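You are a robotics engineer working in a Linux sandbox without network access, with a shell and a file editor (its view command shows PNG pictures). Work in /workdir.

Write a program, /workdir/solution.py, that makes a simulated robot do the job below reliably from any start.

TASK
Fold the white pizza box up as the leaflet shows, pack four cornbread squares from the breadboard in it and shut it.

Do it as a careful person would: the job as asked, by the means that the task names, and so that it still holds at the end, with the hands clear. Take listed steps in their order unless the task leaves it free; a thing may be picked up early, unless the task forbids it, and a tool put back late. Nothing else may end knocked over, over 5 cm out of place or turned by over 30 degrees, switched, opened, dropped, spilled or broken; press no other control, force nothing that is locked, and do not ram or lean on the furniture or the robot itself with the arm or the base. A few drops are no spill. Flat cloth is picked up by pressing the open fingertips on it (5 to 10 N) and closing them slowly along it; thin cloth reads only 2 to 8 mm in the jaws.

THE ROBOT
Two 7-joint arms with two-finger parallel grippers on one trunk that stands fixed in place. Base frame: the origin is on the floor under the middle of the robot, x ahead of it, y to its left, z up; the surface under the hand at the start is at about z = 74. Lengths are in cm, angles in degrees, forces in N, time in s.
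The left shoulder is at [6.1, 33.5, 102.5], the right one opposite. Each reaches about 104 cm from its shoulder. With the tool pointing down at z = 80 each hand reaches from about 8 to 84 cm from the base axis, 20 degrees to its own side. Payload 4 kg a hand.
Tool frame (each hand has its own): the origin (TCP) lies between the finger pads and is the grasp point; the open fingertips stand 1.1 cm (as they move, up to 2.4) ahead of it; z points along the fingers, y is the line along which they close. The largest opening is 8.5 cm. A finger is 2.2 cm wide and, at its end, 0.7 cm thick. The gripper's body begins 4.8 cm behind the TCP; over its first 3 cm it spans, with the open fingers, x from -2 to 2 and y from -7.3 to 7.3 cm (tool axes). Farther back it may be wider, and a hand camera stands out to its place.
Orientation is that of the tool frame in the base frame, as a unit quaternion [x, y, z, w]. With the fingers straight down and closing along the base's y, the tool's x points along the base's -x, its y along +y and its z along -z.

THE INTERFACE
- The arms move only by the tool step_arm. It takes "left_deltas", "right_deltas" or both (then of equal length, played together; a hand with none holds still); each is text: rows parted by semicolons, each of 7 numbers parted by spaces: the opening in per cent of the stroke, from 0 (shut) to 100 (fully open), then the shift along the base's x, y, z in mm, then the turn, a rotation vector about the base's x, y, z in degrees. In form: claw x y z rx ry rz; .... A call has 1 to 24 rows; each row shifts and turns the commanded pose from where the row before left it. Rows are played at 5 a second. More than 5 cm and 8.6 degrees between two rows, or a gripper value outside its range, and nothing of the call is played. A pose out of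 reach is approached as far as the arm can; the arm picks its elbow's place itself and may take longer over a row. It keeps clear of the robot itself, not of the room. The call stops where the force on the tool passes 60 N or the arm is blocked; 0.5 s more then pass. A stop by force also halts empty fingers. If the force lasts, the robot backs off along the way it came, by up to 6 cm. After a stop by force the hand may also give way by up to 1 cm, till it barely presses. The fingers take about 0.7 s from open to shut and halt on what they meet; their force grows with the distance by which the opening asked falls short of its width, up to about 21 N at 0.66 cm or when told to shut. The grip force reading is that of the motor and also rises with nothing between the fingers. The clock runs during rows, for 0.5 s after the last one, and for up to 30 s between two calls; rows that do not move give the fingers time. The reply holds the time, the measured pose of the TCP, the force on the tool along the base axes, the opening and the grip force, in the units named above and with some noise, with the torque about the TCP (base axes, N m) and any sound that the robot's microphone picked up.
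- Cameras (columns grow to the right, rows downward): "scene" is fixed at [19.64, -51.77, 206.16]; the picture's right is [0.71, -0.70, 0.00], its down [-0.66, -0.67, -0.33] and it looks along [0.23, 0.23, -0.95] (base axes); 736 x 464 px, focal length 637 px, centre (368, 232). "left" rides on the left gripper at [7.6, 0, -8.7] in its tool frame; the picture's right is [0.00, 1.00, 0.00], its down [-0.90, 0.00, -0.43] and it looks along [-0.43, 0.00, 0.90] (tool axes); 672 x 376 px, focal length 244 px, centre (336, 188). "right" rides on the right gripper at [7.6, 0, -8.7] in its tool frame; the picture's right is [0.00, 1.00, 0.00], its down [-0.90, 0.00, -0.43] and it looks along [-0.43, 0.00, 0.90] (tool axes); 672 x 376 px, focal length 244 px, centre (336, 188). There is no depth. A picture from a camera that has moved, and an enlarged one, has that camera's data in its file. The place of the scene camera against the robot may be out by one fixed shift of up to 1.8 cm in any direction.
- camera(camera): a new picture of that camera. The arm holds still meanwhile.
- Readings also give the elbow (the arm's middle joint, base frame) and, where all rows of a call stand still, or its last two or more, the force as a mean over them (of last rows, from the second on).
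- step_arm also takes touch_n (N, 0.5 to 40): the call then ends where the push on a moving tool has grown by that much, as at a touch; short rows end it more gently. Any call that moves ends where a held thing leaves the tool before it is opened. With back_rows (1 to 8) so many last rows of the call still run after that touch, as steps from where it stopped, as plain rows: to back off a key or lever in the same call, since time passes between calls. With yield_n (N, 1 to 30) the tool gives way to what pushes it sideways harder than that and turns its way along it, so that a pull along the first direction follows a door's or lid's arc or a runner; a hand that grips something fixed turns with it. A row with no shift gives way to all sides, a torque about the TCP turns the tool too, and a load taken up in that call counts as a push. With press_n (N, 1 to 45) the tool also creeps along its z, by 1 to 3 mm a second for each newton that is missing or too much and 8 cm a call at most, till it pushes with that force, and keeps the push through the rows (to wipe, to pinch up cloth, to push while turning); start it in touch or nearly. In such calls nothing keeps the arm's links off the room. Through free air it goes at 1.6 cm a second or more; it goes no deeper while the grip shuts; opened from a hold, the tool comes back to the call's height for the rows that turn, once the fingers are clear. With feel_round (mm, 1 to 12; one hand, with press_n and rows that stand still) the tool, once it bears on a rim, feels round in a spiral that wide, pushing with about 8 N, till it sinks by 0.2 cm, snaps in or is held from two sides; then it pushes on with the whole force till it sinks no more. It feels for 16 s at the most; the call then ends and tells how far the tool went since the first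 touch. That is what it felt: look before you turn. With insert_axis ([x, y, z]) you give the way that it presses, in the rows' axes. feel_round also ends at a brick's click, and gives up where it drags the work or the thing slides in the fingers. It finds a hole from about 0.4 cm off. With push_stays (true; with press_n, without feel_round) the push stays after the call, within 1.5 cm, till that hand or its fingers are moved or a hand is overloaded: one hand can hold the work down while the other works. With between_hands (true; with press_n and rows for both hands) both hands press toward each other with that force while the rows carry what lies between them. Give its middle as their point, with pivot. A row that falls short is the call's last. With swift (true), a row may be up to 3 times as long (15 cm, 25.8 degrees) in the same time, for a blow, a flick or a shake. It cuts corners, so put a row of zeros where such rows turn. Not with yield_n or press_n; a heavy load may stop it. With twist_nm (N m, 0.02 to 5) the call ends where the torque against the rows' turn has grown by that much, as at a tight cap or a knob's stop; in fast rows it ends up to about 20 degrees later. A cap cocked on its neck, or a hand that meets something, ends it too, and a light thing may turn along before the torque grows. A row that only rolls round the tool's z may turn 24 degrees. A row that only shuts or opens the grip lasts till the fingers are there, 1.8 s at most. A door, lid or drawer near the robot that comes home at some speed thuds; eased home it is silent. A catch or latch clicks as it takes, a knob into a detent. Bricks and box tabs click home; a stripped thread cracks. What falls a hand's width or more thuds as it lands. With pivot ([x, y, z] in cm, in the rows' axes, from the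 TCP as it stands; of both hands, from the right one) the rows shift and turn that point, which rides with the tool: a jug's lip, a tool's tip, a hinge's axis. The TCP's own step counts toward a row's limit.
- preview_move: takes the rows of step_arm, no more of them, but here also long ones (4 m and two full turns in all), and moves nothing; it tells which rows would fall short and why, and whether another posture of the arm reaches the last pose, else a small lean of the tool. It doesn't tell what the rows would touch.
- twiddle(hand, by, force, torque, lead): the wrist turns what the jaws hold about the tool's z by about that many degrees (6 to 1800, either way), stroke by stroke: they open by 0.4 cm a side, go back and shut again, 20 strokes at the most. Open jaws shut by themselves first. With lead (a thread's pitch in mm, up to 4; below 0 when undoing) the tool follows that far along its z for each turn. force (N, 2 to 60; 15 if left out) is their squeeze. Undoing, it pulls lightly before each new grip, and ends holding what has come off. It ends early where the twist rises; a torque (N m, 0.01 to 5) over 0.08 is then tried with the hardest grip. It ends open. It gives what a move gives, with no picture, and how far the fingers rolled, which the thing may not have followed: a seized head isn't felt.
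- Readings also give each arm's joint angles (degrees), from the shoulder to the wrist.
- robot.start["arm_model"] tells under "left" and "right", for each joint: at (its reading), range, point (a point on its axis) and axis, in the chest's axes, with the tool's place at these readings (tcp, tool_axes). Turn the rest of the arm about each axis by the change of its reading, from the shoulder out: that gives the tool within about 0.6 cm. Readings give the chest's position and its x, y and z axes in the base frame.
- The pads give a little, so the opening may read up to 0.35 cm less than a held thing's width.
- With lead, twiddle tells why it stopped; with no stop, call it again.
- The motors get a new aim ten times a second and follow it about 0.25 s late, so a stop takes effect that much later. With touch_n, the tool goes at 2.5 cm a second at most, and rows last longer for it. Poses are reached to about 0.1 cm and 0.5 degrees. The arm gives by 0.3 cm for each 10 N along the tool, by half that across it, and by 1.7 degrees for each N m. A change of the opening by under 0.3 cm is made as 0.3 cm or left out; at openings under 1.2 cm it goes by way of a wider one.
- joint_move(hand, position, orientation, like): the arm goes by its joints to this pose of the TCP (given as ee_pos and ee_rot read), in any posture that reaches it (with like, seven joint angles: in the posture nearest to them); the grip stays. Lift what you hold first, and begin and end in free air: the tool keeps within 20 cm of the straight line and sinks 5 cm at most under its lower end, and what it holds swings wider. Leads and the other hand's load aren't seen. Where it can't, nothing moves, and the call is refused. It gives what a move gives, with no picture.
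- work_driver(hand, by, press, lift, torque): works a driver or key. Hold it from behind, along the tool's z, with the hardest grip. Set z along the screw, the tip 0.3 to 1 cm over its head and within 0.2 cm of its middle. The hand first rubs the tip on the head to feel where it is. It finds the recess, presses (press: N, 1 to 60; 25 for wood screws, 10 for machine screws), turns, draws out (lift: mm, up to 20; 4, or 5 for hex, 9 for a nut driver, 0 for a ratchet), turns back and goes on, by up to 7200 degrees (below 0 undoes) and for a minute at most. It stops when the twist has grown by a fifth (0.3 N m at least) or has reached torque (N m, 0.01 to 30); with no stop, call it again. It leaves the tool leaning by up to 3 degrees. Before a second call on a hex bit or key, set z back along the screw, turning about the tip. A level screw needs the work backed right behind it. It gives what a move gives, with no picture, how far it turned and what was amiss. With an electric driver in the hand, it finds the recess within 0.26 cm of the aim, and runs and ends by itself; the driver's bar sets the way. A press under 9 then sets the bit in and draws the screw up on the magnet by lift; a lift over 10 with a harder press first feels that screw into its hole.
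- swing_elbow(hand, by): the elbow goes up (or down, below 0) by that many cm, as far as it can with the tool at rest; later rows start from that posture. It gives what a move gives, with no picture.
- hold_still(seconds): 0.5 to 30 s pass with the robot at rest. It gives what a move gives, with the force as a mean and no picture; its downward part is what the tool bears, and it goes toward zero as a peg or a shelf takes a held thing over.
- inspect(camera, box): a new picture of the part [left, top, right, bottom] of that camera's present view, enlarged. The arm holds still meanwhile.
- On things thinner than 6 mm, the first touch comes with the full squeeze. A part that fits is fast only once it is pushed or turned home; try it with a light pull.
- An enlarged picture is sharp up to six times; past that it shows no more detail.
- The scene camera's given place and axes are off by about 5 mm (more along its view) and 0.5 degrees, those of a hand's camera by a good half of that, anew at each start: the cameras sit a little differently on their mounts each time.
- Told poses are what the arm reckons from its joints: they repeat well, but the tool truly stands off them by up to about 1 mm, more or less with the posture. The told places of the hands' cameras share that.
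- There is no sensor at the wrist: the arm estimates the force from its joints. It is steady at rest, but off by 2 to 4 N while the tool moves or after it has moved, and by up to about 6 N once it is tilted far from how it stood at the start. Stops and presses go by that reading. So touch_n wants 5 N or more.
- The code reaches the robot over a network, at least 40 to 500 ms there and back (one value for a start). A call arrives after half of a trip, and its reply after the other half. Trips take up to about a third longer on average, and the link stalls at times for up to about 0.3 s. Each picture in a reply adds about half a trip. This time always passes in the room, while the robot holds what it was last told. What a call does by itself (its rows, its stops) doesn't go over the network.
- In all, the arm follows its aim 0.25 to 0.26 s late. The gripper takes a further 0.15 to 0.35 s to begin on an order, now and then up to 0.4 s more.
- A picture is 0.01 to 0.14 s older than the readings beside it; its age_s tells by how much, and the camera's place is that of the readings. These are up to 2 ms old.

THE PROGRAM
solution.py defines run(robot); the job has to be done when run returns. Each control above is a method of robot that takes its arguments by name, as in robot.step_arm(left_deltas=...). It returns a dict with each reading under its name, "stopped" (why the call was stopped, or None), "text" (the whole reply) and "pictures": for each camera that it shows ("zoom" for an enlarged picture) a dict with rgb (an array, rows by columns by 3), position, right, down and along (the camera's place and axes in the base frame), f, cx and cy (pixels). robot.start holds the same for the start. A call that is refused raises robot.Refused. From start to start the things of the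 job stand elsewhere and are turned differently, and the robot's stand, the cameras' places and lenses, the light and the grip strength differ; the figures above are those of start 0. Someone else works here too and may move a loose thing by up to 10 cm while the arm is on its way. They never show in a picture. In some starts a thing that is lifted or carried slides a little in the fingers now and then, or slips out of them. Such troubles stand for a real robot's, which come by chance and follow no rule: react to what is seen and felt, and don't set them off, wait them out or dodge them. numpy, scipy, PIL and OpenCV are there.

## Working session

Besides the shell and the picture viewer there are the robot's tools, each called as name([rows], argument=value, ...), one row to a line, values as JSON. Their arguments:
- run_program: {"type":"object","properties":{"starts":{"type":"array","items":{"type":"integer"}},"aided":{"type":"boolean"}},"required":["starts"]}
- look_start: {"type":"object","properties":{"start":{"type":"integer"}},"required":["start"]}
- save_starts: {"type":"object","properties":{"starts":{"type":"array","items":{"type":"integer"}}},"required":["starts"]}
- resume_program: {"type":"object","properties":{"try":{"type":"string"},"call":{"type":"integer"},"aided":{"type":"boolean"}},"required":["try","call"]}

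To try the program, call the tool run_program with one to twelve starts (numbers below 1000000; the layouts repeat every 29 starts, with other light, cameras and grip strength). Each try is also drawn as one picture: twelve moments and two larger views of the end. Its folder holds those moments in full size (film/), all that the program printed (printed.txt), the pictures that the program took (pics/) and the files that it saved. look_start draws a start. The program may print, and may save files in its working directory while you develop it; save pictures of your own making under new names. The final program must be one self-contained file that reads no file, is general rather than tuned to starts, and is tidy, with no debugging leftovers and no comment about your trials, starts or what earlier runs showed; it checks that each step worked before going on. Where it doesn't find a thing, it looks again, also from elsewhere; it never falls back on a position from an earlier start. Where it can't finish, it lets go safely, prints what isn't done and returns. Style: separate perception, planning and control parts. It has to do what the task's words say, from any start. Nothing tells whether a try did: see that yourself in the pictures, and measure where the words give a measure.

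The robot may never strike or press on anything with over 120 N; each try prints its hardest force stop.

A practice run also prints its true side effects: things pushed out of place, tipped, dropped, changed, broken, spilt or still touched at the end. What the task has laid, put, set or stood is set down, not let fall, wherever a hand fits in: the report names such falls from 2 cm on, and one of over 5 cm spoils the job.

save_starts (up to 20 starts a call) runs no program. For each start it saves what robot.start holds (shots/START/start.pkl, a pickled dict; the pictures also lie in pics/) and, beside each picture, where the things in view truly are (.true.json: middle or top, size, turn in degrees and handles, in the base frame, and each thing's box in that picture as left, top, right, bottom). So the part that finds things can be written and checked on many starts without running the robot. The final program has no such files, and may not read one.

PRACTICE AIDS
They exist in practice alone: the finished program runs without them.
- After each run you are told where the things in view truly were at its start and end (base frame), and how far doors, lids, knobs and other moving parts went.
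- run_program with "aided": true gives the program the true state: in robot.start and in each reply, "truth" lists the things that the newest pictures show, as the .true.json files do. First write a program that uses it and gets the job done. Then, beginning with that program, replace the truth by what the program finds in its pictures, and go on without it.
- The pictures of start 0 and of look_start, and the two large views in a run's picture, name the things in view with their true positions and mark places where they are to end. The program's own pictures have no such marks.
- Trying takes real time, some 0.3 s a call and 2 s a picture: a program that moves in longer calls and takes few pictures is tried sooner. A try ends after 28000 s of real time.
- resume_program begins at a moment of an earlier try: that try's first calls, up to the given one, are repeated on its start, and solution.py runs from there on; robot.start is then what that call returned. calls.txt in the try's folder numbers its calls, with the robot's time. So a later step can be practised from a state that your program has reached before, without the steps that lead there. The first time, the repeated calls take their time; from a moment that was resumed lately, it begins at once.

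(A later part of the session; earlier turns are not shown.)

```bash
cd /workdir; sed -n 212,266p src/c_plan.py; cat src/d_ctrl.py
```

```text
    def straddle(self, outer, lean, opening, squeeze=0.0):
        """Open fingers with the outer one's tip at the given place."""
        return opened(self.tips(*outer, lean, opening, inward=-opening / 2), max(0.0, opening - squeeze))

    def on_edge(self, angle, thrust, spring, lean=0.0):
        """A finger that bears on the free edge with the thrust and carries it against its spring."""
        return self.push(*(on_panel(angle, self.length, 0.1) - GIVE * along_panel(angle, thrust, spring)), lean)

    def stroke(self, angle, thrust, part=1.0):
        """Like on_edge, with the forces that keep the finger from slipping at this angle."""
        spring = SPRING / self.length * min(1.0, angle / 26)
        if angle > 90:
            thrust = min(thrust, spring / np.tan(np.radians(angle - 90)))
        return self.on_edge(angle, part * thrust, part * spring, np.interp(angle, [87, 130], [0, 12]))

    def sweep(self, angle, part=1.0):
        """A finger that comes from under the raised panel and pushes on its outer face."""
        if angle <= 90:
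            place = vec(on_panel(angle, self.length)[0] + 0.65,
                        np.interp(cos_sin(angle)[1], [0.42, 1], [0.3, self.length - 1.25]))
        else:
            place = on_panel(angle, self.length - 0.9) + np.interp(angle, [90, 125], [1, 0]) * vec(0.65, -0.5)
        spring = part * SPRING / self.length * np.clip((angle - 25) / 20, 0, 1)
        return self.push(*(place - GIVE * along_panel(angle, 0, spring)), np.interp(angle, [87, 130], [0, 12]))

    def outline(self, top):
        """A few poses that stand for the whole of folding the panel to this angle."""
        start = self.push(self.length + 1.5, 0)
        return [start, raised(start, 10)] + [self.stroke(angle, 0, 0) for angle in np.linspace(60, top, 4)]


def rest_angle(top):
    """Where card comes to rest that has been held bent to this angle."""
    return 0.657 * (top - 12.5)


def plan_holds(box, room, panel, along):
    """Ways for the left hand to hold the blank behind this place of a crease: (score, pose, its balls)."""
    _, middle, out, _ = PANELS[panel]
    rims = np.vstack([box.folded({panel: angle}).rims() for angle in (85, 125)])
    standing = rims[rims[:, 2] > TABLE_Z + 1]
    holds = []
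    for back, aside, swing, angle in itertools.product((7, 9, 11, 13), (-3, 0, 3), range(-60, 61, 12), (30, 38, 46, 52)):
        spot = vec(*middle, 0) - back * out + (along + aside) * np.cross(UP, out)
        hold = holding_pose(box, *spot[:2], heading(azimuth(SHOULDER["left"] - box.point(*spot)) + swing), angle)
        parts, margin = balls([hold]), reach_margin("left", [hold, raised(hold, 2)])
        if margin > 0.3 and abs(along + aside) < (9 if panel in SIDES else 6.5):
            clear = min(gap(parts, standing), room_gap(room, parts), 1)
            cost = 0.3 * abs(aside) + 0.06 * angle + 0.1 * back + 0.01 * abs(swing)
            holds += [(min(margin, 3) + 3 * clear - cost, hold, parts)] * int(clear > -0.5)
    return holds


def plan_fold(box, room, panels, tops):
    """How the right hand folds one of these panels while the left holds the blank: (crease, hold, top)."""
# ======================================================================================
# Control: the arms
# ======================================================================================
class Arms:
    """Plays paths of poses on the robot and keeps track of what it was last told."""

    def __init__(self, robot):
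        self.robot, self.reading, self.clicks = robot, robot.start, 0
        self.aim = {hand: self.pose(hand) for hand in HANDS}

    def pose(self, hand):
        return (vec(*self.reading[hand + "_ee_pos"]), Rotation.from_quat(self.reading[hand + "_ee_rot"]).as_matrix(),
                float(np.clip(self.reading[hand + "_grip_width"], 0, STROKE)))

    def width(self, hand):
        return self.pose(hand)[2]

    def force(self, hand):
        return vec(*self.reading[hand + "_ft_force"])

    def call(self, name, **arguments):
        try:
            reply = getattr(self.robot, name)(**arguments)
        except self.robot.Refused as refusal:
            raise Trouble("the robot refused a call: %s" % refusal)
        if "left_ee_pos" in reply:
            self.reading = reply
        return reply

    def wait(self, seconds):
        self.call("hold_still", seconds=seconds)

    def rows(self, hand, path):
        return "; ".join(" ".join("%.4f" % number for number in (
            100 * end[2] / STROKE, *(10 * (end[0] - start[0])), *rotation_vector(end[1] @ start[1].T)))
            for start, end in zip([self.aim[hand]] + path, path))

    def follow(self, paths, step=3.0, carrying=False, **options):
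        """Moves hands along paths of equal length, in rows of at most step cm.

        Unless something is being carried, it goes on when card slides out from between the fingers.
        """
        rows, last = [], self.aim
        for poses in zip(*paths.values()):
            goal = dict(zip(paths, poses))
            count = int(np.ceil(max(steps_between(last[hand], goal[hand], step) for hand in goal) - 1e-6))
            rows += [{hand: part_way(last[hand], goal[hand], (index + 1) / count) for hand in goal} for index in range(count)]
            last = goal
        for first in range(0, len(rows), 24):
            part = rows[first:first + 24]
            reply = self.call("step_arm", **options,
                              **{hand + "_deltas": self.rows(hand, [row[hand] for row in part]) for hand in paths})
            self.clicks += "click" in reply["text"]
            self.aim.update(part[-1])
            if reply["stopped"] or "out of reach" in reply["text"]:
                wanted = dict(self.aim)
                for hand in HANDS:
                    if reply["stopped"] or hand + " hand out of reach" in reply["text"]:
                        self.settle(hand)
                slid = re.search(r"row (\d+).*held thing left", reply["text"])
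                if carrying or not slid:
                    raise Trouble("a move was cut short (%s)" % (reply["stopped"] or "out of reach"))
                for hand in set(HANDS) - set(paths):
                    self.move(hand, [wanted[hand]], 0.5)
                left_over = rows[min(first + int(slid[1]), len(rows) - 1):]
                return self.follow({hand: [row[hand] for row in left_over] for hand in paths}, step, **options)

    def move(self, hand, path, step=3.0, **options):
        self.follow({hand: path}, step, **options)

    def settle(self, hand):
        """Takes the measured pose as the aim; for a hand that touches nothing."""
        self.aim[hand] = opened(self.pose(hand), self.aim[hand][2])

    def grip(self, hand, opening):
        self.move(hand, [opened(self.aim[hand], opening)])

    def travel(self, hand, goal, height=88.0, step=4.6, **options):
        roll = self.reading[hand + "_joint angles"][6] * (-1 if hand == "left" else 1)
        path = route(hand, self.aim[hand], roll, goal, height, self.aim[OTHER[hand]])
        self.move(hand, path + [goal], step, **options)
        self.settle(hand)

    def rest(self, hand):
        """Takes a hand out of the way and unwinds its arm, whose joints stray in the course of the work."""
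        goal = rest_pose(hand)
        try:
            if np.linalg.norm(self.aim[hand][0] - goal[0]) > 1:
                self.travel(hand, goal)
            if abs(self.reading[hand + "_joint angles"][2]) < 20:
                return
        except Trouble:
            if self.aim[hand][0][2] < goal[0][2] - 5:
                self.move(hand, [raised(self.aim[hand], goal[0][2] - self.aim[hand][0][2])])
        self.call("joint_move", hand=hand, position=goal[0].tolist(),
                  orientation=Rotation.from_matrix(goal[1]).as_quat().tolist(), like=REST_JOINTS[hand])
        self.settle(hand)

    def lower(self, hand, pose):
        """The last way in, which is given up if the fingers meet something."""
        self.move(hand, [pose], 0.5, touch_n=12)

    def press(self, hand, pose, force, sideways):
        """Bears down on the place with the force, and sideways with the given one."""
        self.move(hand, [raised(pose, 0.5)], 1.5)
        idle, give = self.force(hand), 0.08 * np.eye(3) - 0.04 * np.outer(pose[1][:, 2], pose[1][:, 2])
        offset = felt = np.zeros(3)
        for part in (0.4, 0.8, 1, 1, 1):
            offset = offset - give @ (part * (force * UP - sideways) - felt)
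            offset *= min(1, 3.2 / np.linalg.norm(offset))
            self.move(hand, [shifted(pose, offset)], 0.4)
            felt = self.force(hand) - idle
        if felt[2] < force / 2:
            raise Trouble("the %s hand finds nothing to hold down" % hand)

    def lift_off(self, hand):
        """Takes the load off a pressing finger and draws it back."""
        here = opened(self.pose(hand), self.aim[hand][2])
        self.move(hand, [raised(here, 0.1), raised(here, 0.6)], 0.4)
        self.move(hand, [backed(raised(here, 2), 7)])

    def let_go(self):
        """Frees both hands from whatever they touch or hold and takes them away."""
        def unload(hand):
            self.move(hand, [opened(self.pose(hand), self.aim[hand][2])], 0.4)
            if self.aim[hand][2] < self.width(hand) - 0.1:
                self.grip(hand, min(self.width(hand) + 1.5, STROKE))

        def draw_back(hand):
            if self.aim[hand][0][2] < 94:
                self.move(hand, [backed(raised(self.aim[hand], 0.5), 1), backed(raised(self.aim[hand], 1), 7)], 1.0)

        for act, hand in itertools.product((unload, draw_back, self.rest, self.rest), HANDS):
            try:
                act(hand)
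            except Trouble:
                continue


# ======================================================================================
# Control: looking
# ======================================================================================
SURVEY = {"right": (vec(56, -22, TABLE_Z), (120, 0, -120)), "left": (vec(56, 4, TABLE_Z), (70, -50))}
VIEW_HEIGHT = 41.0


class Eyes:
    """Takes pictures and keeps what is known of the box, the squares and the room."""

    def __init__(self, arms):
        self.arms, self.errors = arms, {camera: np.zeros(6) for camera in HANDS + ("scene",)}
        self.box = self.room = None
        self.squares, self.alarm, self.tolerance = [], 0.0, 6.0

    def view(self, camera):
        picture = self.arms.call("camera", camera=camera)["pictures"][camera]
        return View(picture, self.errors[camera], None if camera == "scene" else self.arms.width(camera))

    def view_from(self, hand, target, offset, up):
        self.arms.travel(hand, view_pose(hand, target, offset, up), 92)
        return self.view(hand)

    def look_round(self, hand, shift):
        target, rolls = SURVEY[hand]
        self.arms.rest(OTHER[hand])
        return [self.view_from(hand, target + shift, VIEW_HEIGHT * UP, heading(azimuth(target - SHOULDER[hand]) + roll))
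                for roll in rolls]

    def survey(self):
        """Finds the flat blank and, by it, how the cameras sit; then what else is on the table."""
        for shift in (0 * EX, -14 * EY, 8 * EX + 12 * EY):
            views = self.look_round("right", shift)
            box, share = fit_box(views, search_box(views, Box(60, -20, 0), range(0, 360, 5), 60), with_camera=True)
            if share > 0.6:
                self.box, self.errors["right"] = box, views[0].error
                break
        else:
            raise Trouble("the flat box is not in sight")
        self.arms.rest("right")
        others = {"scene": [self.view("scene")], "left": self.look_round("left", 0 * EX)}
        for camera, doubt in (("scene", 4), ("left", 1)):
            self.errors[camera] = calibrate(others[camera], box, doubt)
        self.squares = merged(square for view in others["left"] + views for square in find_squares(view, box))
        self.room = Room(views + others["left"] + others["scene"], box, self.squares)
        self.arms.rest("left")

    def look_at_box(self, aside):
        middle = self.box.rims().mean(axis=0) * (1, 1, 0) + TABLE_Z * UP
        up = self.box.R @ EX * np.sign(self.box.R[:, 0] @ (middle - SHOULDER["right"]))
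        across = 3 * up + aside * 8 * self.box.R @ EY
        try:
            return [self.view_from("right", middle, VIEW_HEIGHT * UP + side * across, up) for side in (1, -1)]
        except Trouble:
            return [self.view("right")]
        finally:
            self.arms.rest("right")

    def find_box(self, changed=()):
        """Measures where the box is and how it is folded; the changed creases may be at any angle."""
        self.arms.rest("left")
        before = self.box
        for aside in (1, -1, 0, 1):
            box, share = refit_box(self.look_at_box(aside), self.box, changed)
            if share > 0.7:
                self.box = box
                if np.linalg.norm(box.point(0, 20) - before.point(0, 20)) + np.linalg.norm(box.centre - before.centre) < 1.5:
                    self.tolerance = max(self.tolerance, 1.5 * self.alarm)
                self.alarm = 0.0
                return
            self.box = box if share > 0.5 else search_box([self.view("scene")], self.box, range(0, 360, 5), 60)
        raise Trouble("the box is not in sight")

    def confirm(self, *hands):
        """Makes sure that the box is still where it was; an alarm that proves false raises the tolerance."""
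        for camera in ("scene",) + hands:
            in_view = balls([self.arms.pose(hand) for hand in HANDS if hand != camera])
            area = wood_instead(self.view(camera), self.box, in_view)
            if area > self.tolerance:
                self.alarm = area
                raise Trouble("the box seems to have been moved")

    def find_packed(self):
        view = self.view_from("left", self.box.centre, 34 * UP - 2 * self.box.R @ EY, EX + 0.4 * self.box.R @ EY)
        return find_squares(view, self.box, packed=True)

    def find_loose(self):
        """The squares outside the box: first where some were last seen, then all around."""
        known = [np.mean([square.foot for square in self.squares], axis=0)] if self.squares else []
        for target in known + [vec(x, y, TABLE_Z) for x, y in ((62, 10), (52, -4), (72, 0), (56, 24), (62, -18))]:
            view = self.view_from("left", target, 30 * UP, unit((target - SHOULDER["left"]) * (1, 1, 0)))
            squares = find_squares(view, self.box)
            if squares:
                self.squares = squares
                return squares
        raise Trouble("no more squares are in sight")
```

```bash
cd /workdir; cat src/e_job.py
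```

```text
# ======================================================================================
# Control: the job
# ======================================================================================
UPRIGHT = 80.0               # walls and wings have to stand at least this steeply
SQUEEZE, DENT = 0.32, 0.2    # the jaws shut this far below a square's width, and then read this much more


class Job:
    def __init__(self, robot):
        self.arms = Arms(robot)
        self.eyes = Eyes(self.arms)
        self.packed, self.locked, self.changed = [], False, []

    @property
    def box(self):
        return self.eyes.box

    def expect(self, folds):
        self.eyes.box = self.box.folded(folds)

    def is_up(self, panels, least=UPRIGHT):
        return all(self.box.angle(panel) > least for panel in panels)

    # ---- the order of the work ---------------------------------------------------------
    def steps(self):
        """Each step: what it brings about, the test for that, the means, and the room that it needs."""
        back_ears, front_ears = ([("ear", sx, sy) for sx in (1, -1)] for sy in (1, -1))
        return [
            ("a side wall is raised", lambda: max(map(self.box.angle, SIDES)) > 52, self.raise_first_side, None),
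            ("both side walls stand", lambda: self.is_up(SIDES), self.raise_side, side_work),
            ("the back ears are folded in", lambda: self.is_up(back_ears, 60), lambda: self.fold_ears("right", back_ears), wall_work),
            ("the front ears are folded in", lambda: self.is_up(front_ears, 60), lambda: self.fold_ears("left", front_ears), wall_work),
            ("the front wall is rolled over and locked", lambda: self.locked and self.is_up(["front"], 75), self.fold_front, wall_work),
            ("the wings are folded", lambda: self.is_up(WINGS, 88), self.fold_wing, lid_work),
            ("the flap is folded", lambda: self.is_up(["flap"], 38), lambda: self.fold(["flap"], (84,), 3), lid_work),
            ("the back wall and lid are raised", lambda: self.is_up(["back"], 25), self.raise_lid, lid_work),
            ("four squares are packed", lambda: len(self.packed) >= 4, self.pack, lid_work),
            ("the lid is shut", lambda: self.box.angle("back") + self.box.angle("lid") > 174, self.shut, lid_work)]

    def run(self):
        steps = self.steps()
        try:
            self.eyes.survey()
            while steps:
                self.carry_out(*steps[0])
                steps.pop(0)
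        except Trouble as trouble:
            print("Stopped because %s. Not done: %s." % (trouble, "; ".join(step[0] for step in steps)))
        self.arms.let_go()

    def carry_out(self, what, done, act, work):
        """Acts and looks till the step is done; after trouble the hands let go and begin anew."""
        for _ in range(6):
            if done():
                return
            self.changed = []
            try:
                if work:
                    self.make_room(work)
                act()
            except Trouble as trouble:
                print("Trying again, because %s." % trouble)
                self.arms.let_go()
            self.eyes.find_box(self.changed)
        if not done():
            raise Trouble("the tries ran out")

    # ---- shared moves ------------------------------------------------------------------
    def pinch(self, hand):
        self.arms.grip(hand, 0)
        self.check_card(hand)

    def check_card(self, hand):
        if not 0.15 < self.arms.width(hand) < 0.7:
            raise Trouble("the %s hand has not got the card" % hand)

    def hold_down(self, hand, pose, force, sideways=0 * EX):
        self.arms.travel(hand, backed(pose, 5), 90)
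        self.eyes.confirm(hand)
        self.arms.press(hand, pose, force, sideways)
        self.eyes.confirm()

    def make_room(self, work):
        """Slides the box by a side wall to where the hands can do this work."""
        arms = self.arms
        for _ in range(2):
            goal = plan_place(self.box, self.eyes.room, work)
            if goal is None:
                return
            crease, path = plan_slide(self.box, goal, self.eyes.room)
            angle = min(self.box.angle(crease.panel), 90)
            low, high = (on_panel(angle, radius, 0)[0] for radius in (2.4, WALL))
            middle, opening = (low + high) / 2, high - low + 2.4
            arms.travel("right", crease.tips(middle, 6.5, 0, opening))
            self.eyes.confirm("right")
            arms.lower("right", crease.tips(middle, 2.4, 0, opening))
            arms.move("right", [crease.tips(part * middle, 2.4, 0, part * opening) for part in np.linspace(1, 0, 7)])
            self.pinch("right")
            arms.move("right", path, 1.5)
            arms.grip("right", opening + middle)
            arms.move("right", [raised(arms.aim["right"], 6)], 1.5)
            self.eyes.box = goal
            self.eyes.find_box()

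    # ---- panels that lie flat ------------------------------------------------------------
    def find_edge(self, hand, crease, preload):
        """Slides a finger over the table against the free edge and gives the thrust that it has there."""
        arms, start, reach = self.arms, crease.length + 1.5, crease.length - preload
        arms.move(hand, [crease.push(start, 0.6)], 0.7)
        arms.settle(hand)
        arms.move(hand, [crease.push(start, -0.4)], 0.25)
        for _ in range(4):
            arms.move(hand, [crease.push(reach, -0.4)], 0.25)
            bent = (tip(arms.pose(hand)) - tip(arms.aim[hand])) @ crease.out
            if bent > preload - 0.15:
                crease.origin = crease.origin + np.clip(reach + bent - crease.length + 0.15, -0.8, 0.8) * crease.out
                return (bent + 0.15) / GIVE[0]
            reach -= preload - bent + 0.1
            if reach < crease.length - preload - 1.0:
                break
        raise Trouble("the finger finds no edge")

    def lift_edge(self, crease):
        """Levers a flat panel off the table by its edge, so that a finger can get under it."""
        thrust, length = self.find_edge("right", crease, 1.25), crease.length
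        self.arms.move("right", [crease.stroke(angle, thrust) for angle in [*range(0, 61, 3), 60, 60, 60]])
        self.arms.move("right", [crease.stroke(30 + 30 * part, thrust, part) for part in np.linspace(1, 0, 7)]
                       + [crease.push(length + 1.6, length / 2 + 0.5)], 1.0)

    def push_over(self, crease, top, seconds):
        """Bends a panel from below to the top angle, holds it there till it takes a set, and eases it back."""
        arms, angles, rest = self.arms, np.arange(top, 14, -4)[::-1], rest_angle(top)
        arms.move("right", [crease.push(crease.length + 1.6, 0.4)], 1.0)
        arms.settle("right")
        arms.move("right", [crease.sweep(angle) for angle in angles if angle < 70], 1.0, touch_n=16)
        arms.move("right", [crease.sweep(angle) for angle in angles if angle >= 70], 1.0)
        arms.wait(seconds)
        parts = np.linspace(1, 0, 12)
        if top < 100:
            back = [crease.sweep(rest + part * (top - rest), part) for part in parts]
            back.append(shifted(back[-1], 0.8 * crease.out))
        else:
            back = [crease.stroke(rest + 6 + part * (top - rest - 6), 0, part / 2) for part in parts]
        arms.move("right", back + [shifted(back[-1], 0.2 * crease.out + UP), shifted(back[-1], 0.5 * crease.out + 4 * UP)], 1.0)

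    def fold(self, panels, tops, seconds=6):
        crease, hold, top = plan_fold(self.box, self.eyes.room, panels, tops)
        self.arms.travel("right", crease.push(crease.length + 1.5, 2.0))
        self.hold_down("left", hold, 27, 8.5 * crease.out)
        self.changed = [crease.panel]
        if self.box.angle(crease.panel) < 15:
            self.lift_edge(crease)
        self.push_over(crease, top, seconds)
        self.expect({crease.panel: rest_angle(top) - 3})
        self.arms.lift_off("left")

    def raise_first_side(self):
        self.fold(SIDES, (150, 130, 110))

    def raise_side(self):
        self.fold([min(SIDES, key=self.box.angle)], (150,))

    def fold_wing(self):
        self.fold([min(WINGS, key=self.box.angle)], (159,))

    # ---- ears and front wall -------------------------------------------------------------
    def fold_ears(self, hand, panels):
        arms = self.arms
        ears = [Ear(hand, self.box, panel) for panel in panels if self.box.angle(panel) < 60]
        if hand == "right":
            arms.travel(hand, ears[0].approach(7))
        self.hold_down(OTHER[hand], base_hold(self.box, OTHER[hand]), 12)
        for ear in ears:
            arms.travel(hand, ear.approach(6))
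            arms.lower(hand, ear.approach(2.7))
            self.pinch(hand)
            arms.move(hand, [ear.pose(angle) for angle in np.linspace(ear.start, Ear.TOP, 19)])
            arms.wait(6)
            self.check_card(hand)
            arms.move(hand, [ear.pose(angle) for angle in np.linspace(Ear.TOP, 86, 8)])
            arms.grip(hand, 2.5)
            arms.move(hand, [ear.pose(86, 8, 2.5)], 1.5)
            self.expect({ear.panel: 83})
        if hand == "left":
            arms.rest(hand)
        arms.lift_off(OTHER[hand])

    def lift_inner_wall(self):
        """Creases the inner wall first, so that its tabs will later come down over their slots."""
        arms, crease = self.arms, Crease.for_hand("left", self.box, "top")
        arms.travel("left", crease.push(crease.length + 1.5, 2.0))
        thrust = self.find_edge("left", crease, 1.5)
        self.changed = ["inner"]
        arms.move("left", [crease.on_edge(angle, np.interp(angle, [6, 18, 60], [thrust, 21, 20]), min(3.5, angle / 9))
                           for angle in range(0, 88, 3)])
        arms.wait(3)
        arms.move("left", [crease.on_edge(52 + 35 * part, 18 * part, 3.5 * part) for part in np.linspace(1, 0, 8)]
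                  + [crease.push(crease.length + 1.5, crease.length + 2)], 1.0)
        self.expect({"inner": 48})

    def lift_front_wall(self, front):
        """Takes the inner wall by its faces, bends it further and raises the front wall by it."""
        arms = self.arms
        self.changed = ["inner"]
        arms.travel("left", front.grip(0, 66, 6.5, 4.6))
        arms.move("left", [front.grip(0, 66, 2.2, opening) for opening in np.linspace(4.6, 0, 8)], 1.5)
        self.pinch("left")
        arms.move("left", [front.grip(0, bend, 1.75) for bend in np.linspace(66, 110, 8)])
        arms.wait(3)
        self.changed = ["front"]
        arms.move("left", [front.grip(58 * part, np.interp(part, [0, 0.6, 1], [110, 70, 62])) for part in np.linspace(0, 1, 12)])
        arms.wait(5)
        arms.move("left", [front.grip(wall, 62) for wall in np.linspace(58, 35, 5)])
        arms.grip("left", 3)
        arms.move("left", [front.grip(35, 62, 6.5, 3)], 1.5)
        self.expect({"front": 31, "inner": 58})

    def lock_front_wall(self, front):
        """The left hand rolls the double wall over the ears; the right one presses its tabs into their slots."""
        arms, scoop = self.arms, front.scoop()
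        arms.travel("left", scoop[0], 92)
        arms.move("left", scoop[1:3], 1.0)
        self.changed = ["front"]
        self.expect({"front": 52, "top": 33, "inner": 72})
        try:
            arms.move("left", scoop[3:] + front.roll())
            arms.move("left", [opened(arms.aim["left"], 0.5)] * 3)
            if not 0.75 < arms.width("left") < 1.25:
                raise Trouble("the inner wall does not lie against the ears")
            arms.lift_off("right")
            self.press_tabs_home(front.top())
        finally:
            here = arms.pose("left")
            arms.move("left", [opened(here, opening) for opening in np.linspace(here[2], 3 if self.locked else STROKE, 8)])
            arms.move("left", [backed(arms.aim["left"], 8)], 1.5)

    def press_tabs_home(self, top):
        arms = self.arms
        arms.move("right", [raised(top, 3)])
        arms.move("right", [raised(top, 0.3)], 1.0)
        clicks, idle = arms.clicks, arms.force("right")[2]
        for depth in np.arange(0.5, 3.1, 0.5):
            arms.move("right", [raised(top, -depth)], 0.25)
            if arms.force("right")[2] - idle > 40:
                break
        arms.wait(4)
        self.locked = arms.clicks > clicks
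        if self.locked:
            self.expect({"front": 90, "top": 85, "inner": 95, **dict.fromkeys(SIDES, 88),
                         **{("ear", sx, -1): 90 for sx in (1, -1)}})
        arms.move("right", [top, raised(top, 6)], 0.7)

    def fold_front(self):
        front = Front(self.box)
        self.hold_down("right", base_hold(self.box, "right"), 27, -8.5 * self.box.R @ EY)
        if self.box.angle("inner") < 25:
            self.lift_inner_wall()
        if self.box.angle("front") < 20:
            self.lift_front_wall(front)
        self.lock_front_wall(front)

    # ---- lid -------------------------------------------------------------------------------
    def raise_lid(self):
        """Raises the back wall and the lid by the flap, and lets them spring back to a slant."""
        arms, lid, flap = self.arms, Lid(self.box), min(self.box.angle("flap"), 53)
        arms.travel("right", lid.by_flap(0, flap + 8, 6.5, 4.2))
        self.hold_down("left", lid.base_hold(), 18)
        arms.move("right", [lid.by_flap(0, flap + 8, 2.4, opening) for opening in (4.2, 3, 2, 1, 0)], 1.5)
        self.pinch("right")
        self.changed = ["back"]
        arms.move("right", [lid.by_flap(angle, flap + np.interp(angle, [0, 20, 105], [8, 0, -20])) for angle in np.linspace(0, 105, 30)])
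        arms.wait(5)
        arms.move("right", [lid.by_flap(44 + 61 * part, flap - 20 * part) for part in np.linspace(1, 0, 14)])
        arms.grip("right", 3)
        arms.move("right", [lid.by_flap(44, flap, 7, 3)], 1.5)
        self.expect({"back": 39, "lid": 2.5})
        arms.lift_off("left")

    def shut(self):
        """The right hand swings the lid over; the left one tucks the flap in and presses the lid home."""
        arms, lid = self.arms, Lid(self.box)
        start = self.box.angle("back") + self.box.angle("lid") - 11
        arms.travel("right", shifted(lid.astride(start), 4 * lid.out), 100)
        self.hold_down("left", lid.wall_hold(), 20)
        arms.move("right", [lid.astride(start)], 1.5)
        arms.settle("right")
        self.changed = ["back"]
        arms.move("right", [lid.astride(angle) for angle in np.arange(149, start, -2.5)[::-1]])
        arms.lift_off("left")
        arms.travel("left", shifted(lid.tucking(149, 30), 2 * UP - 2 * lid.out), 92)
        arms.move("left", [lid.tucking(149, 30)], 1.0)
        arms.settle("left")
        self.tuck_flap(lid)
        above = lid.finger(-15.3, 9.5)
        arms.move("left", [raised(arms.aim["left"], 3.5), above], 1.5)
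        arms.follow({"left": [raised(above, -4.2)], "right": [lid.astride(178)]}, 0.5)
        arms.move("right", [shifted(arms.aim["right"], by) for by in (1.5 * UP + lid.out, 7 * UP + 3 * lid.out)], 1.0)
        arms.wait(3)
        arms.move("left", [above], 0.7)
        self.expect({"back": 88, "lid": 92, "flap": 88})
        self.changed = ["lid"]

    def tuck_flap(self, lid):
        arms, parts = self.arms, np.linspace(0, 1, 17)[1:]
        gives = [0.25 * max(0, 1.2 * part - 0.2) * lid.out for part in parts]
        arms.follow({"left": [shifted(lid.tucking(149 + 13 * part, 40 + 65 * part), give) for part, give in zip(parts, gives)],
                     "right": [shifted(lid.astride(149 + 13 * part), -give) for part, give in zip(parts, gives)]})
        wanted = CARD / 2 - lid.flap_point(162, 107, 3.0, CARD / 2)[0]
        for _ in range(3):
            right = arms.pose("right")
            behind = tip(right, y=right[2] / 2 * np.sign(right[1][:, 1] @ lid.out))
            extra = min((behind - tip(arms.pose("left"), x=-1.1)) @ lid.out - wanted, 0.7)
            if extra < 0.15:
                break
            arms.follow({hand: [shifted(arms.aim[hand], share * extra * lid.out)] for hand, share in (("left", 0.9), ("right", -0.5))})
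        left, squeeze = arms.aim["left"], arms.aim["right"][0] - lid.astride(162)[0]
        drop, parts = 6.0 - lid.flap_point(162, 105, 3.0, CARD / 2)[1], np.linspace(0, 1, 7)[1:]
        arms.follow({"left": [raised(left, drop * min(1, 1.5 * part)) for part in parts],
                     "right": [shifted(lid.astride(162 + 9 * part), squeeze) for part in parts]})
        arms.follow({"left": [shifted(arms.aim["left"], 0.5 * UP - 2.5 * lid.out)], "right": [lid.astride(171)]}, 0.45)

    # ---- squares ---------------------------------------------------------------------------
    def pack(self):
        self.packed = self.eyes.find_packed()
        for _ in range(4 - len(self.packed)):
            self.transfer(free_slot(self.box, self.packed))
            self.packed = self.eyes.find_packed()

    def transfer(self, slot):
        arms, eyes = self.arms, self.eyes
        square, grip = choose_square(eyes.find_loose(), self.box, slot)
        arms.travel("left", raised(opened(grip, 6.1), 6))
        seen = [other for other in find_squares(eyes.view("left"), self.box) if np.linalg.norm(other.foot - square.foot) < 2]
        plan = seen and plan_transfer(seen[0], [other for other in eyes.squares if other is not square], self.box, slot)
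        if not plan:
            raise Trouble("the square is no longer where it was")
        opening = self.take(plan[0])
        grip, place = (opened(pose, opening) for pose in plan)
        height = place[0][2] + 5.6
        try:
            self.carry(place, height)
            eyes.confirm()
        except Trouble:
            if self.has_square():
                self.carry(grip, height)
                self.set_down(grip)
            raise
        self.set_down(place)

    def has_square(self):
        return self.arms.width("left") > self.arms.aim["left"][2] + DENT / 2

    def take(self, grip):
        """Shuts the fingers on a square, only as far as it takes to hold it, and gives that opening."""
        arms = self.arms
        arms.travel("left", raised(opened(grip, 6.1), 3), 80)
        arms.move("left", [opened(grip, 6.1)], 1.0)
        for width in sorted(CAKE[:2], reverse=True):
            arms.move("left", [opened(grip, width - SQUEEZE)] * 4)
            if self.has_square():
                return width - SQUEEZE
        raise Trouble("the fingers missed the square")

    def carry(self, goal, height):
        arms, here = self.arms, self.arms.aim["left"]
        arms.move("left", [raised(here, height - here[0][2])], 1.5, carrying=True)
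        arms.travel("left", raised(goal, height - goal[0][2]), height, 2.5, carrying=True)
        if not self.has_square():
            raise Trouble("the square slipped out")

    def set_down(self, place):
        arms = self.arms
        arms.move("left", [place], 1.0, carrying=True)
        arms.move("left", [opened(place, place[2] + SQUEEZE + 0.6)] * 3)
        arms.move("left", [raised(arms.aim["left"], 6)], 1.5)


def run(robot):
    Job(robot).run()
```

```bash
cd /workdir; cat src/b_see.py; cat dev/hook.py; cat tools/lg; cat tools/ed.py
```

```text
# ======================================================================================
# Perception
# ======================================================================================
MOUNT_ERROR = vec(0.3, 0.3, 0.3, 0.3, 0.3, 0.3)      # of a hand's camera: shift and turn
MAP_ORIGIN, MAP_CELL, MAP_SHAPE = vec(0, -100), 0.5, (230, 320)
NEAREST_X = 31.0                                     # nearer to the robot, the table may have ended
MAP_XY = MAP_ORIGIN + MAP_CELL * np.moveaxis(np.indices(MAP_SHAPE), 0, -1)


def sample(image, pixels, nearest=False):
    pixels = np.asarray(pixels, np.float32)
    return cv2.remap(image.astype(np.float32), pixels[..., 0], pixels[..., 1],
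                     cv2.INTER_NEAREST if nearest else cv2.INTER_LINEAR)


class View:
    """One picture, with the colour ratios that tell card, wood and cake apart."""

    def __init__(self, picture, error=np.zeros(6), opening=None):
        self.place = vec(*picture["position"])
        self.axes = vec(picture["right"], picture["down"], picture["along"])
        self.focus, self.middle, self.error = picture["f"], vec(picture["cx"], picture["cy"]) - 0.5, error
        red, green, blue = np.moveaxis(cv2.GaussianBlur(picture["rgb"].astype(np.float32), (0, 0), 0.7) + 1, 2, 0)
        self.red, self.green, self.blue = red, green / red, blue / red
        row, column = np.indices(red.shape)
        self.clear = np.ones(red.shape, bool)
        if opening is not None:
            aside = abs(column - self.middle[0])
            self.clear = (row < 203 + 0.45 * np.maximum(0, aside - 30 - 11 * opening)) | (aside < 9 * opening) & (row < 325)
        pale = self.blue > np.where(red > 245, 0.85, 0.70)
        self.wood = self.clear & ~pale & (self.blue > 0.28) & (self.green > 0.66) & (self.green < 1.02)
        self.card = self.clear & pale & (self.green > 0.85) & (self.green < 1.15) & (red > 35)
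        self.wood_blue = np.median(self.blue[self.wood]) if self.wood.any() else 0.5
        self.bare = self.wood & ((self.blue < 1.2 * self.wood_blue) | (red > 245) & (self.blue < 0.75))
        self.warm = self.clear & (self.blue < 1.05 * self.wood_blue) & (self.green > 0.48) & (self.green < 0.98)
        self.cake = self.warm & (self.blue < 0.82 * self.wood_blue)
        self.glow = np.log(red) - 1.5 * np.log(np.where(self.green > 0.45, self.blue, 1).clip(0.5 * self.wood_blue, 1))

    def camera(self, error=None):
        error = self.error if error is None else error
        return self.place + error[:3] @ self.axes, rotation(error[3:]) @ self.axes

    def project(self, points, error=None):
        place, camera_axes = self.camera(error)
        seen = (points - place) @ camera_axes.T
        return self.middle + self.focus * seen[..., :2] / np.maximum(seen[..., 2:], 1.0)

    def on_level(self, pixel, z):
        place, camera_axes = self.camera()
        ray = np.append((pixel - self.middle) / self.focus, 1) @ camera_axes
        return place + ray * (z - place[2]) / ray[2]

    def on_map(self, image, z=TABLE_Z):
        """The image as it lies on the table top, or on another level."""
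        return sample(image, self.project(np.dstack([MAP_XY, np.full(MAP_SHAPE, z)])))

    def hull(self, corners):
        pixels = self.project(corners)
        return pixels, cv2.convexHull(pixels.astype(np.float32), clockwise=False, returnPoints=False)[:, 0]

    def cover(self, solids):
        """Which pixels the solids cover."""
        mask = np.zeros(self.red.shape, np.uint8)
        for pixels, hull in map(self.hull, solids):
            cv2.fillConvexPoly(mask, np.round(16 * pixels[hull]).astype(np.int32), 1, shift=4)
        return mask

    def outline(self, solids):
        """Points on the outline of the solids, as blends of their corners, and its normals."""
        blends, normals, first = [], [], 0
        for corners in solids:
            pixels, hull = self.hull(corners)
            for a, b in zip(hull, np.roll(hull, -1)):
                side = pixels[b] - pixels[a]
                length = np.linalg.norm(side)
                for along in np.arange(3.0, min(length, 600) - 2.5, 3.0):
                    blends.append((first + a, first + b, along / length))
                    normals.append(vec(side[1], -side[0]) / length)
            first += len(corners)
        blends, normals = np.reshape(blends, (-1, 3)), np.reshape(normals, (-1, 2))
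        beyond = self.project(blend(solids, blends)) + 2.5 * normals
        keep = sample(self.clear & ~self.cover(solids).astype(bool), beyond[None], nearest=True)[0] > 0
        return blends[keep], normals[keep]

    def edges(self, image, pixels, normals, reach, least):
        """Along each normal, where the image falls most steeply, and whether it does so clearly."""
        steps = np.arange(-reach - 2, reach + 2.1, 0.5)
        profile = sample(image, pixels[:, None] + steps[:, None] * normals[:, None])
        fall = profile[:, :-6] - profile[:, 6:]
        steps = steps[3:-3]
        peak = np.argmax(fall * (1 - 0.3 * (steps / (reach + 1)) ** 2), axis=1)
        height = fall[np.arange(len(peak)), peak]
        weight = np.maximum(fall - 0.6 * height[:, None], 0) * (abs(steps - steps[peak, None]) < 2.6) + 1e-9
        offset = weight @ steps / weight.sum(axis=1)
        return pixels + offset[:, None] * normals, height > least

    def card_edges(self, pixels, normals, reach):
        found, clear = self.edges(np.clip(self.blue, 0.3, 1.05), pixels, normals, reach, 0.10)
        inside, outside = (sample(mask, (found + by * normals)[None])[0] > 0.4
                           for mask, by in ((self.card, -2.5), (self.wood, 3.5)))
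        return found, clear & inside & outside

    def cake_edges(self, pixels, normals, reach):
        found, clear = self.edges(self.glow, pixels, normals, reach, 0.2)
        return found, clear & (sample(self.warm, (found - 3 * normals)[None])[0] > 0.4)


def blend(solids, blends):
    corners = np.vstack(solids)
    a, b = corners[blends[:, 0].astype(int)], corners[blends[:, 1].astype(int)]
    return a + blends[:, 2:] * (b - a)


def fit_outline(views, build, start, spread, find_edges, reaches):
    """Moves a model till its outline lies on the edges in the pictures.

    build(values) gives the solids and the camera's error (None: as known). The result is the
    values and the number of outline points that lie on an edge, and of those in view.
    """
    values = start = vec(*start)
    for reach in reaches:
        solids, error = build(values)
        matches = []
        for view in views:
            view.error = view.error if error is None else error
            blends, normals = view.outline(solids)
            if len(blends):
                found, good = find_edges(view, view.project(blend(solids, blends)), normals, reach)
                matches.append((view, blends[good], normals[good], found[good], len(good)))

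        def misses(values):
            solids, error = build(values)
            return np.concatenate([[]] + [((view.project(blend(solids, blends), error) - found) * normals).sum(axis=1)
                                          for view, blends, normals, found, _ in matches])

        def residuals(values):
            miss = misses(values)
            return np.r_[miss / np.sqrt(1 + (4 * miss / reach) ** 2) / 1.5, (values - start) / spread]

        values = least_squares(residuals, values, x_scale=np.minimum(spread, 2), max_nfev=8).x
    return values, int((abs(misses(values)) < 1.3).sum()), sum(match[4] for match in matches)


def likeness(view):
    return view.card.astype(np.float32) - view.wood


def search_box(views, box, turns, reach):
    """The place near the given one where the box's shape best fits what is white on the table."""
    white = sum(view.on_map(likeness(view)) for view in views).clip(-1, 1)
    shape = np.zeros(MAP_SHAPE, np.uint8)
    eye = views[0].place
    middle = vec(*MAP_SHAPE) / 2
    for corners in box.solids():
        cast = eye[:2] + (corners[:, :2] - eye[:2]) * (eye[2] - TABLE_Z) / np.maximum(eye[2] - corners[:, 2:], 5)
        cells = (cast - box.centre[:2]) / MAP_CELL + middle
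        cv2.fillConvexPoly(shape, cv2.convexHull(np.round(cells[:, ::-1]).astype(np.int32)), 1)
    ring = cv2.dilate(shape, np.ones((11, 11))) - shape
    pattern = (shape / shape.sum() - ring / ring.sum()).astype(np.float32)
    near = np.linalg.norm(MAP_XY - box.centre[:2], axis=2) < reach
    best = (-np.inf, box)
    for angle in turns:
        turned = cv2.warpAffine(pattern, cv2.getRotationMatrix2D(tuple(middle[::-1]), angle, 1), MAP_SHAPE[::-1])
        score = np.where(near, cv2.filter2D(white, -1, turned, borderType=cv2.BORDER_CONSTANT), -np.inf)
        cell = np.unravel_index(score.argmax(), MAP_SHAPE)
        if score[cell] > best[0]:
            best = (score[cell], box.moved(*MAP_XY[cell], wrap(box.yaw + angle)))
    return best[1]


def search_fold(views, box, panel):
    """The box with this crease at the angle that best fits what is white in the pictures."""
    whites = [likeness(view) for view in views]

    def fit(angle):
        solids = box.folded({panel: angle}).solids()
        return sum((view.cover(solids) * white).sum() for view, white in zip(views, whites)) - abs(angle - box.angle(panel))

    return box.folded({panel: max([box.angle(panel), *range(0, 100, 5)], key=fit)})


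def fit_box(views, box, panels=(), with_camera=False):
    """The box with its place and these creases fitted, and how much of its outline was found."""
    def make(values):
        return Box(*values[:3], {**box.folds, **dict(zip(panels, values[3:]))})

    start = [*box.centre[:2], box.yaw] + [box.angle(panel) for panel in panels] + [0.0] * 6 * with_camera
    spread = np.r_[3, 3, 10, [8] * len(panels), MOUNT_ERROR[:6 * with_camera]]
    values, found, count = fit_outline(
        views, lambda values: (make(values).solids(), values[-6:] if with_camera else None),
        start, spread, View.card_edges, (9, 5, 3, 2.5))
    if with_camera:
        for view in views:
            view.error = values[-6:]
    return make(values), found / max(count, 60)


def refit_box(views, box, changed):
    """Finds the box again after work on it: the best of several ways in which it may have changed."""
    guesses = [box, search_box(views, box, range(-40, 41, 4), 14)]
    for panel in changed:
        guesses += [search_fold(views, guess, panel) for guess in guesses]
    distinct = {(*np.round(guess.centre), round(guess.yaw / 4), *map(guess.angle, changed)): guess for guess in guesses[::-1]}
    return max((fit_box(views, guess, creases_in_sight(guess)) for guess in distinct.values()), key=lambda fit: fit[1])


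def creases_in_sight(box):
    """The creases that have been worked on and that shape the outline of the box."""
    panels = [panel for panel in (*SIDES, *WINGS, "flap", "back", "lid") if panel in box.folds]
    panels += [panel for panel in ("front", "inner") if panel in box.folds][:1]
    return panels + [("ear", sx, sy) for sx in (1, -1) for sy in (1, -1)
                     if box.angle(("side", sx)) > 50 and box.angle(("ear", sx, sy)) < 60]


def calibrate(views, box, doubt):
    """The error in a camera's stated place and axes, from its pictures of the box."""
    error = fit_outline(views, lambda error: (box.solids(), error), np.zeros(6), doubt * MOUNT_ERROR,
                        View.card_edges, (14, 9, 5, 3))[0]
    for view in views:
        view.error = error
    return error


def on_dark_ground(view, square):
    """Whether the square stands on the board, which is darker than it, as the table and the card are not."""
    rim = vec(*[np.clip(1.5 * heading(angle), -1, 1) for angle in range(0, 360, 10)]) * (square.size / 2 + 0.7)
    pixels = view.project(rim @ turn(UP, square.yaw).T + square.foot)[None]
    cover = view.cover(square.solids()) > 0
    ground = sample(view.red, pixels)[sample(view.clear & ~cover, pixels) > 0.99]
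    return not (len(ground) and cover.any()) or np.percentile(ground, 40) < 0.8 * np.median(view.red[cover])


def fit_square(view, x, y, packed):
    """The square near (x, y) that best fits the picture, and how much of its outline was found."""
    def fit(start, spread, reaches):
        values, found, count = fit_outline([view], lambda values: (Square(*values).solids(), None),
                                           start, spread, View.cake_edges, reaches)
        return found / max(count, 12), tuple(values)

    size = view.focus / np.linalg.norm(vec(x, y, TABLE_Z + 3) - view.place)
    rough = max(fit((x, y, TABLE_Z + BOARD, yaw), vec(2, 2, 0.01, 30), (size, size / 2)) for yaw in (0, 45, 90, 135))[1]
    z = TABLE_Z + (CARD if packed else BOARD * on_dark_ground(view, Square(*rough)))
    share, values = max(fit((*rough[:2], z, rough[3] + yaw), vec(2, 2, 0.01, 30), (size, size / 2, 3, 2.5))
                        for yaw in (0, 90))
    return Square(*values), share


def find_squares(view, box, packed=False):
    """The cornbread squares in the box, or those outside it: warm spots that are brighter than what lies around."""
    level = TABLE_Z + 2.5
    seen, glow, cake = (view.on_map(image, level) for image in (view.clear, view.glow * view.clear, view.warm if packed else view.cake))
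    radius = np.linalg.norm(np.indices((21, 21)) - 10, axis=0) * MAP_CELL

    def mean(image, where):
        kernel = where.astype(np.float32) / where.sum()
        return cv2.filter2D(image, -1, kernel) / np.maximum(cv2.filter2D(seen, -1, kernel), 1e-3)

    disc, ring = radius < 2.1, (radius > 3.4) & (radius < 4.6)
    whole = cv2.blur(seen, (11, 11)) > 0.8
    contrast = np.where(whole & (mean(cake, disc) > 0.7), mean(glow, disc) - mean(glow, ring), 0)
    peaks = (contrast > 0.3) & (contrast == cv2.dilate(contrast, np.ones((13, 13))))
    fits = [fit_square(view, x, y, packed) for x, y in MAP_XY[peaks] if box.holds(vec(x, y, level)) == packed]
    return merged(square for square, share in fits if share > (0.25 if packed else 0.6))


def merged(squares):
    """The squares without those that were seen twice."""
    kept = []
    for square in squares:
        kept += [square] * all(np.linalg.norm(square.foot - other.foot) > 3.5 for other in kept)
    return kept


def flat_cover(solids):
    mask = np.zeros(MAP_SHAPE, np.uint8)
    for corners in solids:
        cells = np.round((corners[:, :2] - MAP_ORIGIN) / MAP_CELL).astype(np.int32)
        cv2.fillConvexPoly(mask, cv2.convexHull(cells[:, ::-1]), 1)
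    return mask


def signed_distance(mask):
    outside, inside = (cv2.distanceTransform(part, cv2.DIST_L2, 5) for part in (1 - mask, mask))
    return MAP_CELL * (outside - inside)


class Room:
    """What stands on the table besides the box: the board, the squares, and all that is not seen to be bare."""

    def __init__(self, views, box, squares):
        board = flat_cover(Square(*square.foot, square.yaw, square.size + vec(3.6, 5.6, 0)).solids()[0] for square in squares)
        bare = cv2.dilate(board, np.ones((7, 7))) > 0
        for view in views:
            wood = view.bare | view.wood & (view.red > 245)
            bare |= view.on_map(wood | cv2.dilate(view.cover(box.solids()), np.ones((7, 7))) & view.clear) > 0.5
        tall = (~bare & (MAP_XY[..., 0] > NEAREST_X)).astype(np.uint8)
        tall = cv2.morphologyEx(cv2.morphologyEx(tall, cv2.MORPH_OPEN, np.ones((5, 5))), cv2.MORPH_CLOSE, np.ones((9, 9)))
        cakes = flat_cover(square.solids()[0] for square in squares)
        self.layers = [(signed_distance(mask), TABLE_Z + height)
                       for mask, height in ((tall, 12), (cakes, BOARD + CAKE[2]), (board, BOARD))]

    def clearance(self, points):
        """How far each point is from the nearest of these things."""
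        cells = np.round((points[..., :2] - MAP_ORIGIN) / MAP_CELL).astype(int).clip(0, vec(*MAP_SHAPE).astype(int) - 1)
        offsets = [(distance[cells[..., 0], cells[..., 1]], points[..., 2] - top) for distance, top in self.layers]
        return np.min([np.where(above > 0, np.hypot(np.maximum(beside, 0), above), beside) for beside, above in offsets], axis=0)


def wood_instead(view, box, hands):
    """The area in square cm of bare table that shows where the box should be and no ball of the hands is."""
    scale = view.focus / np.linalg.norm(box.point(0, 0) - view.place)
    inside = vec(*[box.point(x, y, z) for x in (-7, 7) for y in (-9.5, 8) for z in (0, 3.3)])
    rim, spot = (np.ones((int(size * scale) + 2,) * 2) for size in (1.4, 0.6))
    expected = cv2.erode(view.cover(box.solids()), rim) & ~view.cover([inside])
    for centre, radius in zip(hands[:, :3], hands[:, 3] + 1.5):
        depth = (centre - view.place) @ view.axes[2]
        if depth > radius:
            cv2.circle(expected, view.project(centre).astype(int).tolist(), int(view.focus * radius / depth), 0, -1)
    return cv2.morphologyEx(expected & view.bare, cv2.MORPH_OPEN, spot).sum() / scale ** 2
import pickle,time,traceback
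LAST=[]; N=[0]; TR={}; T0=time.time()
def _extra(r): return [l[:300] for l in r['text'].split('\n') if l.strip() and not l.startswith(('left_','right_','chest','time_s')) and 'joints allow' not in l]
def _note(r):
    if not r.get('truth'): return
    TR.clear(); sq=[]
    for t in r['truth']:
        n=t['name'].replace('white pizza box','').strip() or 'box'
        if n=='cornbread square': sq.append(t)
        else: TR[n]=t
    TR['sq']=sq
def _short(n): return ''.join(w[0] for w in n.split())
def angles():
    b=TR.get('box')
    return ('(%s %s %s) '%(*b['centre'][:2],round(b['yaw'])%360) if b else '')+' '.join(_short(n)+'=%.0f'%t['now'] for n,t in sorted(TR.items()) if 'now' in t and abs(t['now'])>1.5)
def _pn(p):
    if isinstance(p,str): return {'front':'fw','top':'wt','inner':'iw','back':'bw','lid':'l','flap':'lf'}[p]
    return 'lr'[p[1]>0]+{'side':'s','wing':'lw','ear':'fb'[p[-1]>0]+'e'}[p[0]]
def _est(b): return '(%.1f %.1f %.0f) '%(*b.centre[:2],b.yaw%360)+' '.join('%s=%.0f'%(_pn(p),v) for p,v in sorted(b.folds.items(),key=lambda k:_pn(k[0])))
def _v(v,n): return '('+','.join('%g'%(round(x,n)+0) for x in v)+')'
def _state(s): return ' '.join('%s e%s F%s w%.2f'%(h[0].upper(),_v(s.pose(h)[0]-s.aim[h][0],1),_v(s.force(h),0),s.pose(h)[2]) for h in HANDS if s.aim[h][0][2]<96)+' J[%s %s]'%tuple(_v(s.reading[h+'_joint angles'],0) for h in HANDS)
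LOG=open('log.txt','w')
PEND=[]
def _flush():
    while PEND: h,s,t=PEND.pop(0); _print(h,_state(s),'|',*t,file=LOG,flush=True)
def dbg(*a): _flush(); _print(*a,file=LOG,flush=True)
_print=print
def print(*a,**k):
    dbg('#%d'%N[0],*a)
    _print(*a,**k)
_call=Arms.call
def _dcall(s,name,**k):
    _flush(); r=_call(s,name,**k); N[0]+=1; _note(r); LAST[:]=[name,k,r]
    who='/'.join(f.name for f in [f for f in traceback.extract_stack()[:-1] if f.name not in ('follow','move','w','<listcomp>','<lambda>','<genexpr>','carry_out','run','grip','wait','view')][-2:])
    if name=='camera': dbg('#%d pic %s %s'%(N[0],k['camera'],who))
    else:
        PEND.append(('#%d t=%.0f %s'%(N[0],s.reading['time_s'],who),s,[angles(),*_extra(r)]))
        if r.get('stopped') and 'held thing' not in r['stopped']: dbg('   joints',r['left_joint angles'],r['right_joint angles'])
    return r
Arms.call=_dcall
def _wrap(name,after):
    f=globals()[name]
    def w(*a,**k):
        r=f(*a,**k); after(r,*a,**k); return r
    globals()[name]=w
_wrap('wood_instead',lambda r,*a: dbg('   wood %.1f'%r))
_wrap('refit_box',lambda r,*a: dbg('   share %.2f'%r[1]))
_wrap('plan_place',lambda r,b,room,work: r and dbg('   PLACE',work.__name__,_est(r)[:20]))
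_wrap('plan_fold',lambda r,b,*a,**k: dbg('   FOLD',r and (r[0].panel,r[2],np.round(b.local(r[0].origin)[:2]).tolist(),np.round(b.local(tip(r[1]))[:2]).tolist(),round(np.degrees(np.arccos(-r[1][1][2,2]))))))
_wrap('find_squares',lambda r,v,*a,**k: dbg('   squares',[(*np.round(q.foot,1).tolist(),round(q.yaw%180)) for q in r],'true',[(*t['centre'],round(t['yaw']%180)) for t in TR.get('sq',[])]))
JOB=[]
def _save():
    j=JOB[0]; e=j.eyes
    pickle.dump(dict(errors=e.errors,box=(*e.box.centre[:2],e.box.yaw,e.box.folds),layers=[(d.astype(np.float16),z) for d,z in e.room.layers],squares=[(*q.foot,q.yaw) for q in e.squares],
        packed=[(*q.foot,q.yaw) for q in j.packed],job={k:v for k,v in vars(j).items() if isinstance(v,(bool,int,float))},aim=j.arms.aim),open('state_%d.pkl'%N[0],'wb'))
def _method(cls,name,after):
    f=getattr(cls,name)
    def w(s,*a,**k):
        r=f(s,*a,**k); after(s); return r
    setattr(cls,name,w)
def _seen(e):
    dbg('#%d SEEN t=%.0f %s\n     TRUE %s'%(N[0],e.arms.reading['time_s'],_est(e.box),angles())); _save()
_method(Eyes,'find_box',_seen); _method(Eyes,'survey',_seen)
def run(robot):
    j=Job(robot); JOB.append(j); _note(robot.start)
    if 'STATE' in globals():
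        import base64,zlib
        d=pickle.loads(zlib.decompress(base64.b64decode(STATE))); e=j.eyes
        e.errors=d['errors']; e.box=Box(*d['box']); e.room=Room.__new__(Room); e.room.layers=[(a.astype(np.float32),z) for a,z in d['layers']]
        e.squares=[Square(*q) for q in d['squares']]; j.packed=[Square(*q) for q in d['packed']]; vars(j).update(d['job']); e.survey=lambda:None
        for h in HANDS: j.arms.aim[h]=opened(j.arms.aim[h],d['aim'][h][2])
    j.run(); print('END t=%.0f calls=%d real=%.0f'%(j.arms.reading['time_s'],N[0],time.time()-T0))
#!/bin/bash
# lg RUN PATTERN KEEP : log lines matching PATTERN, truth limited to KEEP keys
python3 - "$@" <<'PY'
import sys,re
run,pat,keep=sys.argv[1:4]; keep=set(keep.split(','))
L=open(f'/workdir/runs/{run}/log.txt').read().split('\n')
rng=re.fullmatch(r'(\d+)-(\d+)',pat); cur=0
for l in L:
    m=re.match(r'#(\d+)',l); cur=int(m[1]) if m else cur
    if (int(rng[1])<=cur<=int(rng[2]) and ' pic ' not in l and 'wood 0.0' not in l) if rng else re.search(pat,l):
        if 'J' not in keep: l=re.sub(r' ?J\[[^]]*\]','',l)
        if 'all' not in keep: l=re.sub(r' (\w+)=-?\d+',lambda m:m[0] if m[1] in keep or m[1]=='t' else '',l)
        print(re.sub(r'; the commanded pose.*','',l.replace('<module>/',''))[:210])
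PY
A,B,C,D,E=('/workdir/src/%s.py'%n for n in ('a_geom','b_see','c_plan','d_ctrl','e_job')); H='/workdir/dev/hook.py'
def sub(f,a,b):
    s=open(f).read(); assert s.count(a)==1,(f,s.count(a),a); open(f,'w').write(s.replace(a,b))
def between(f,a,b,new):
    s=open(f).read(); assert s.count(a)==1,(f,s.count(a),a); i=s.index(a); j=s.index(b,i+len(a)) if b else len(s); open(f,'w').write(s[:i]+new+s[j:])
```

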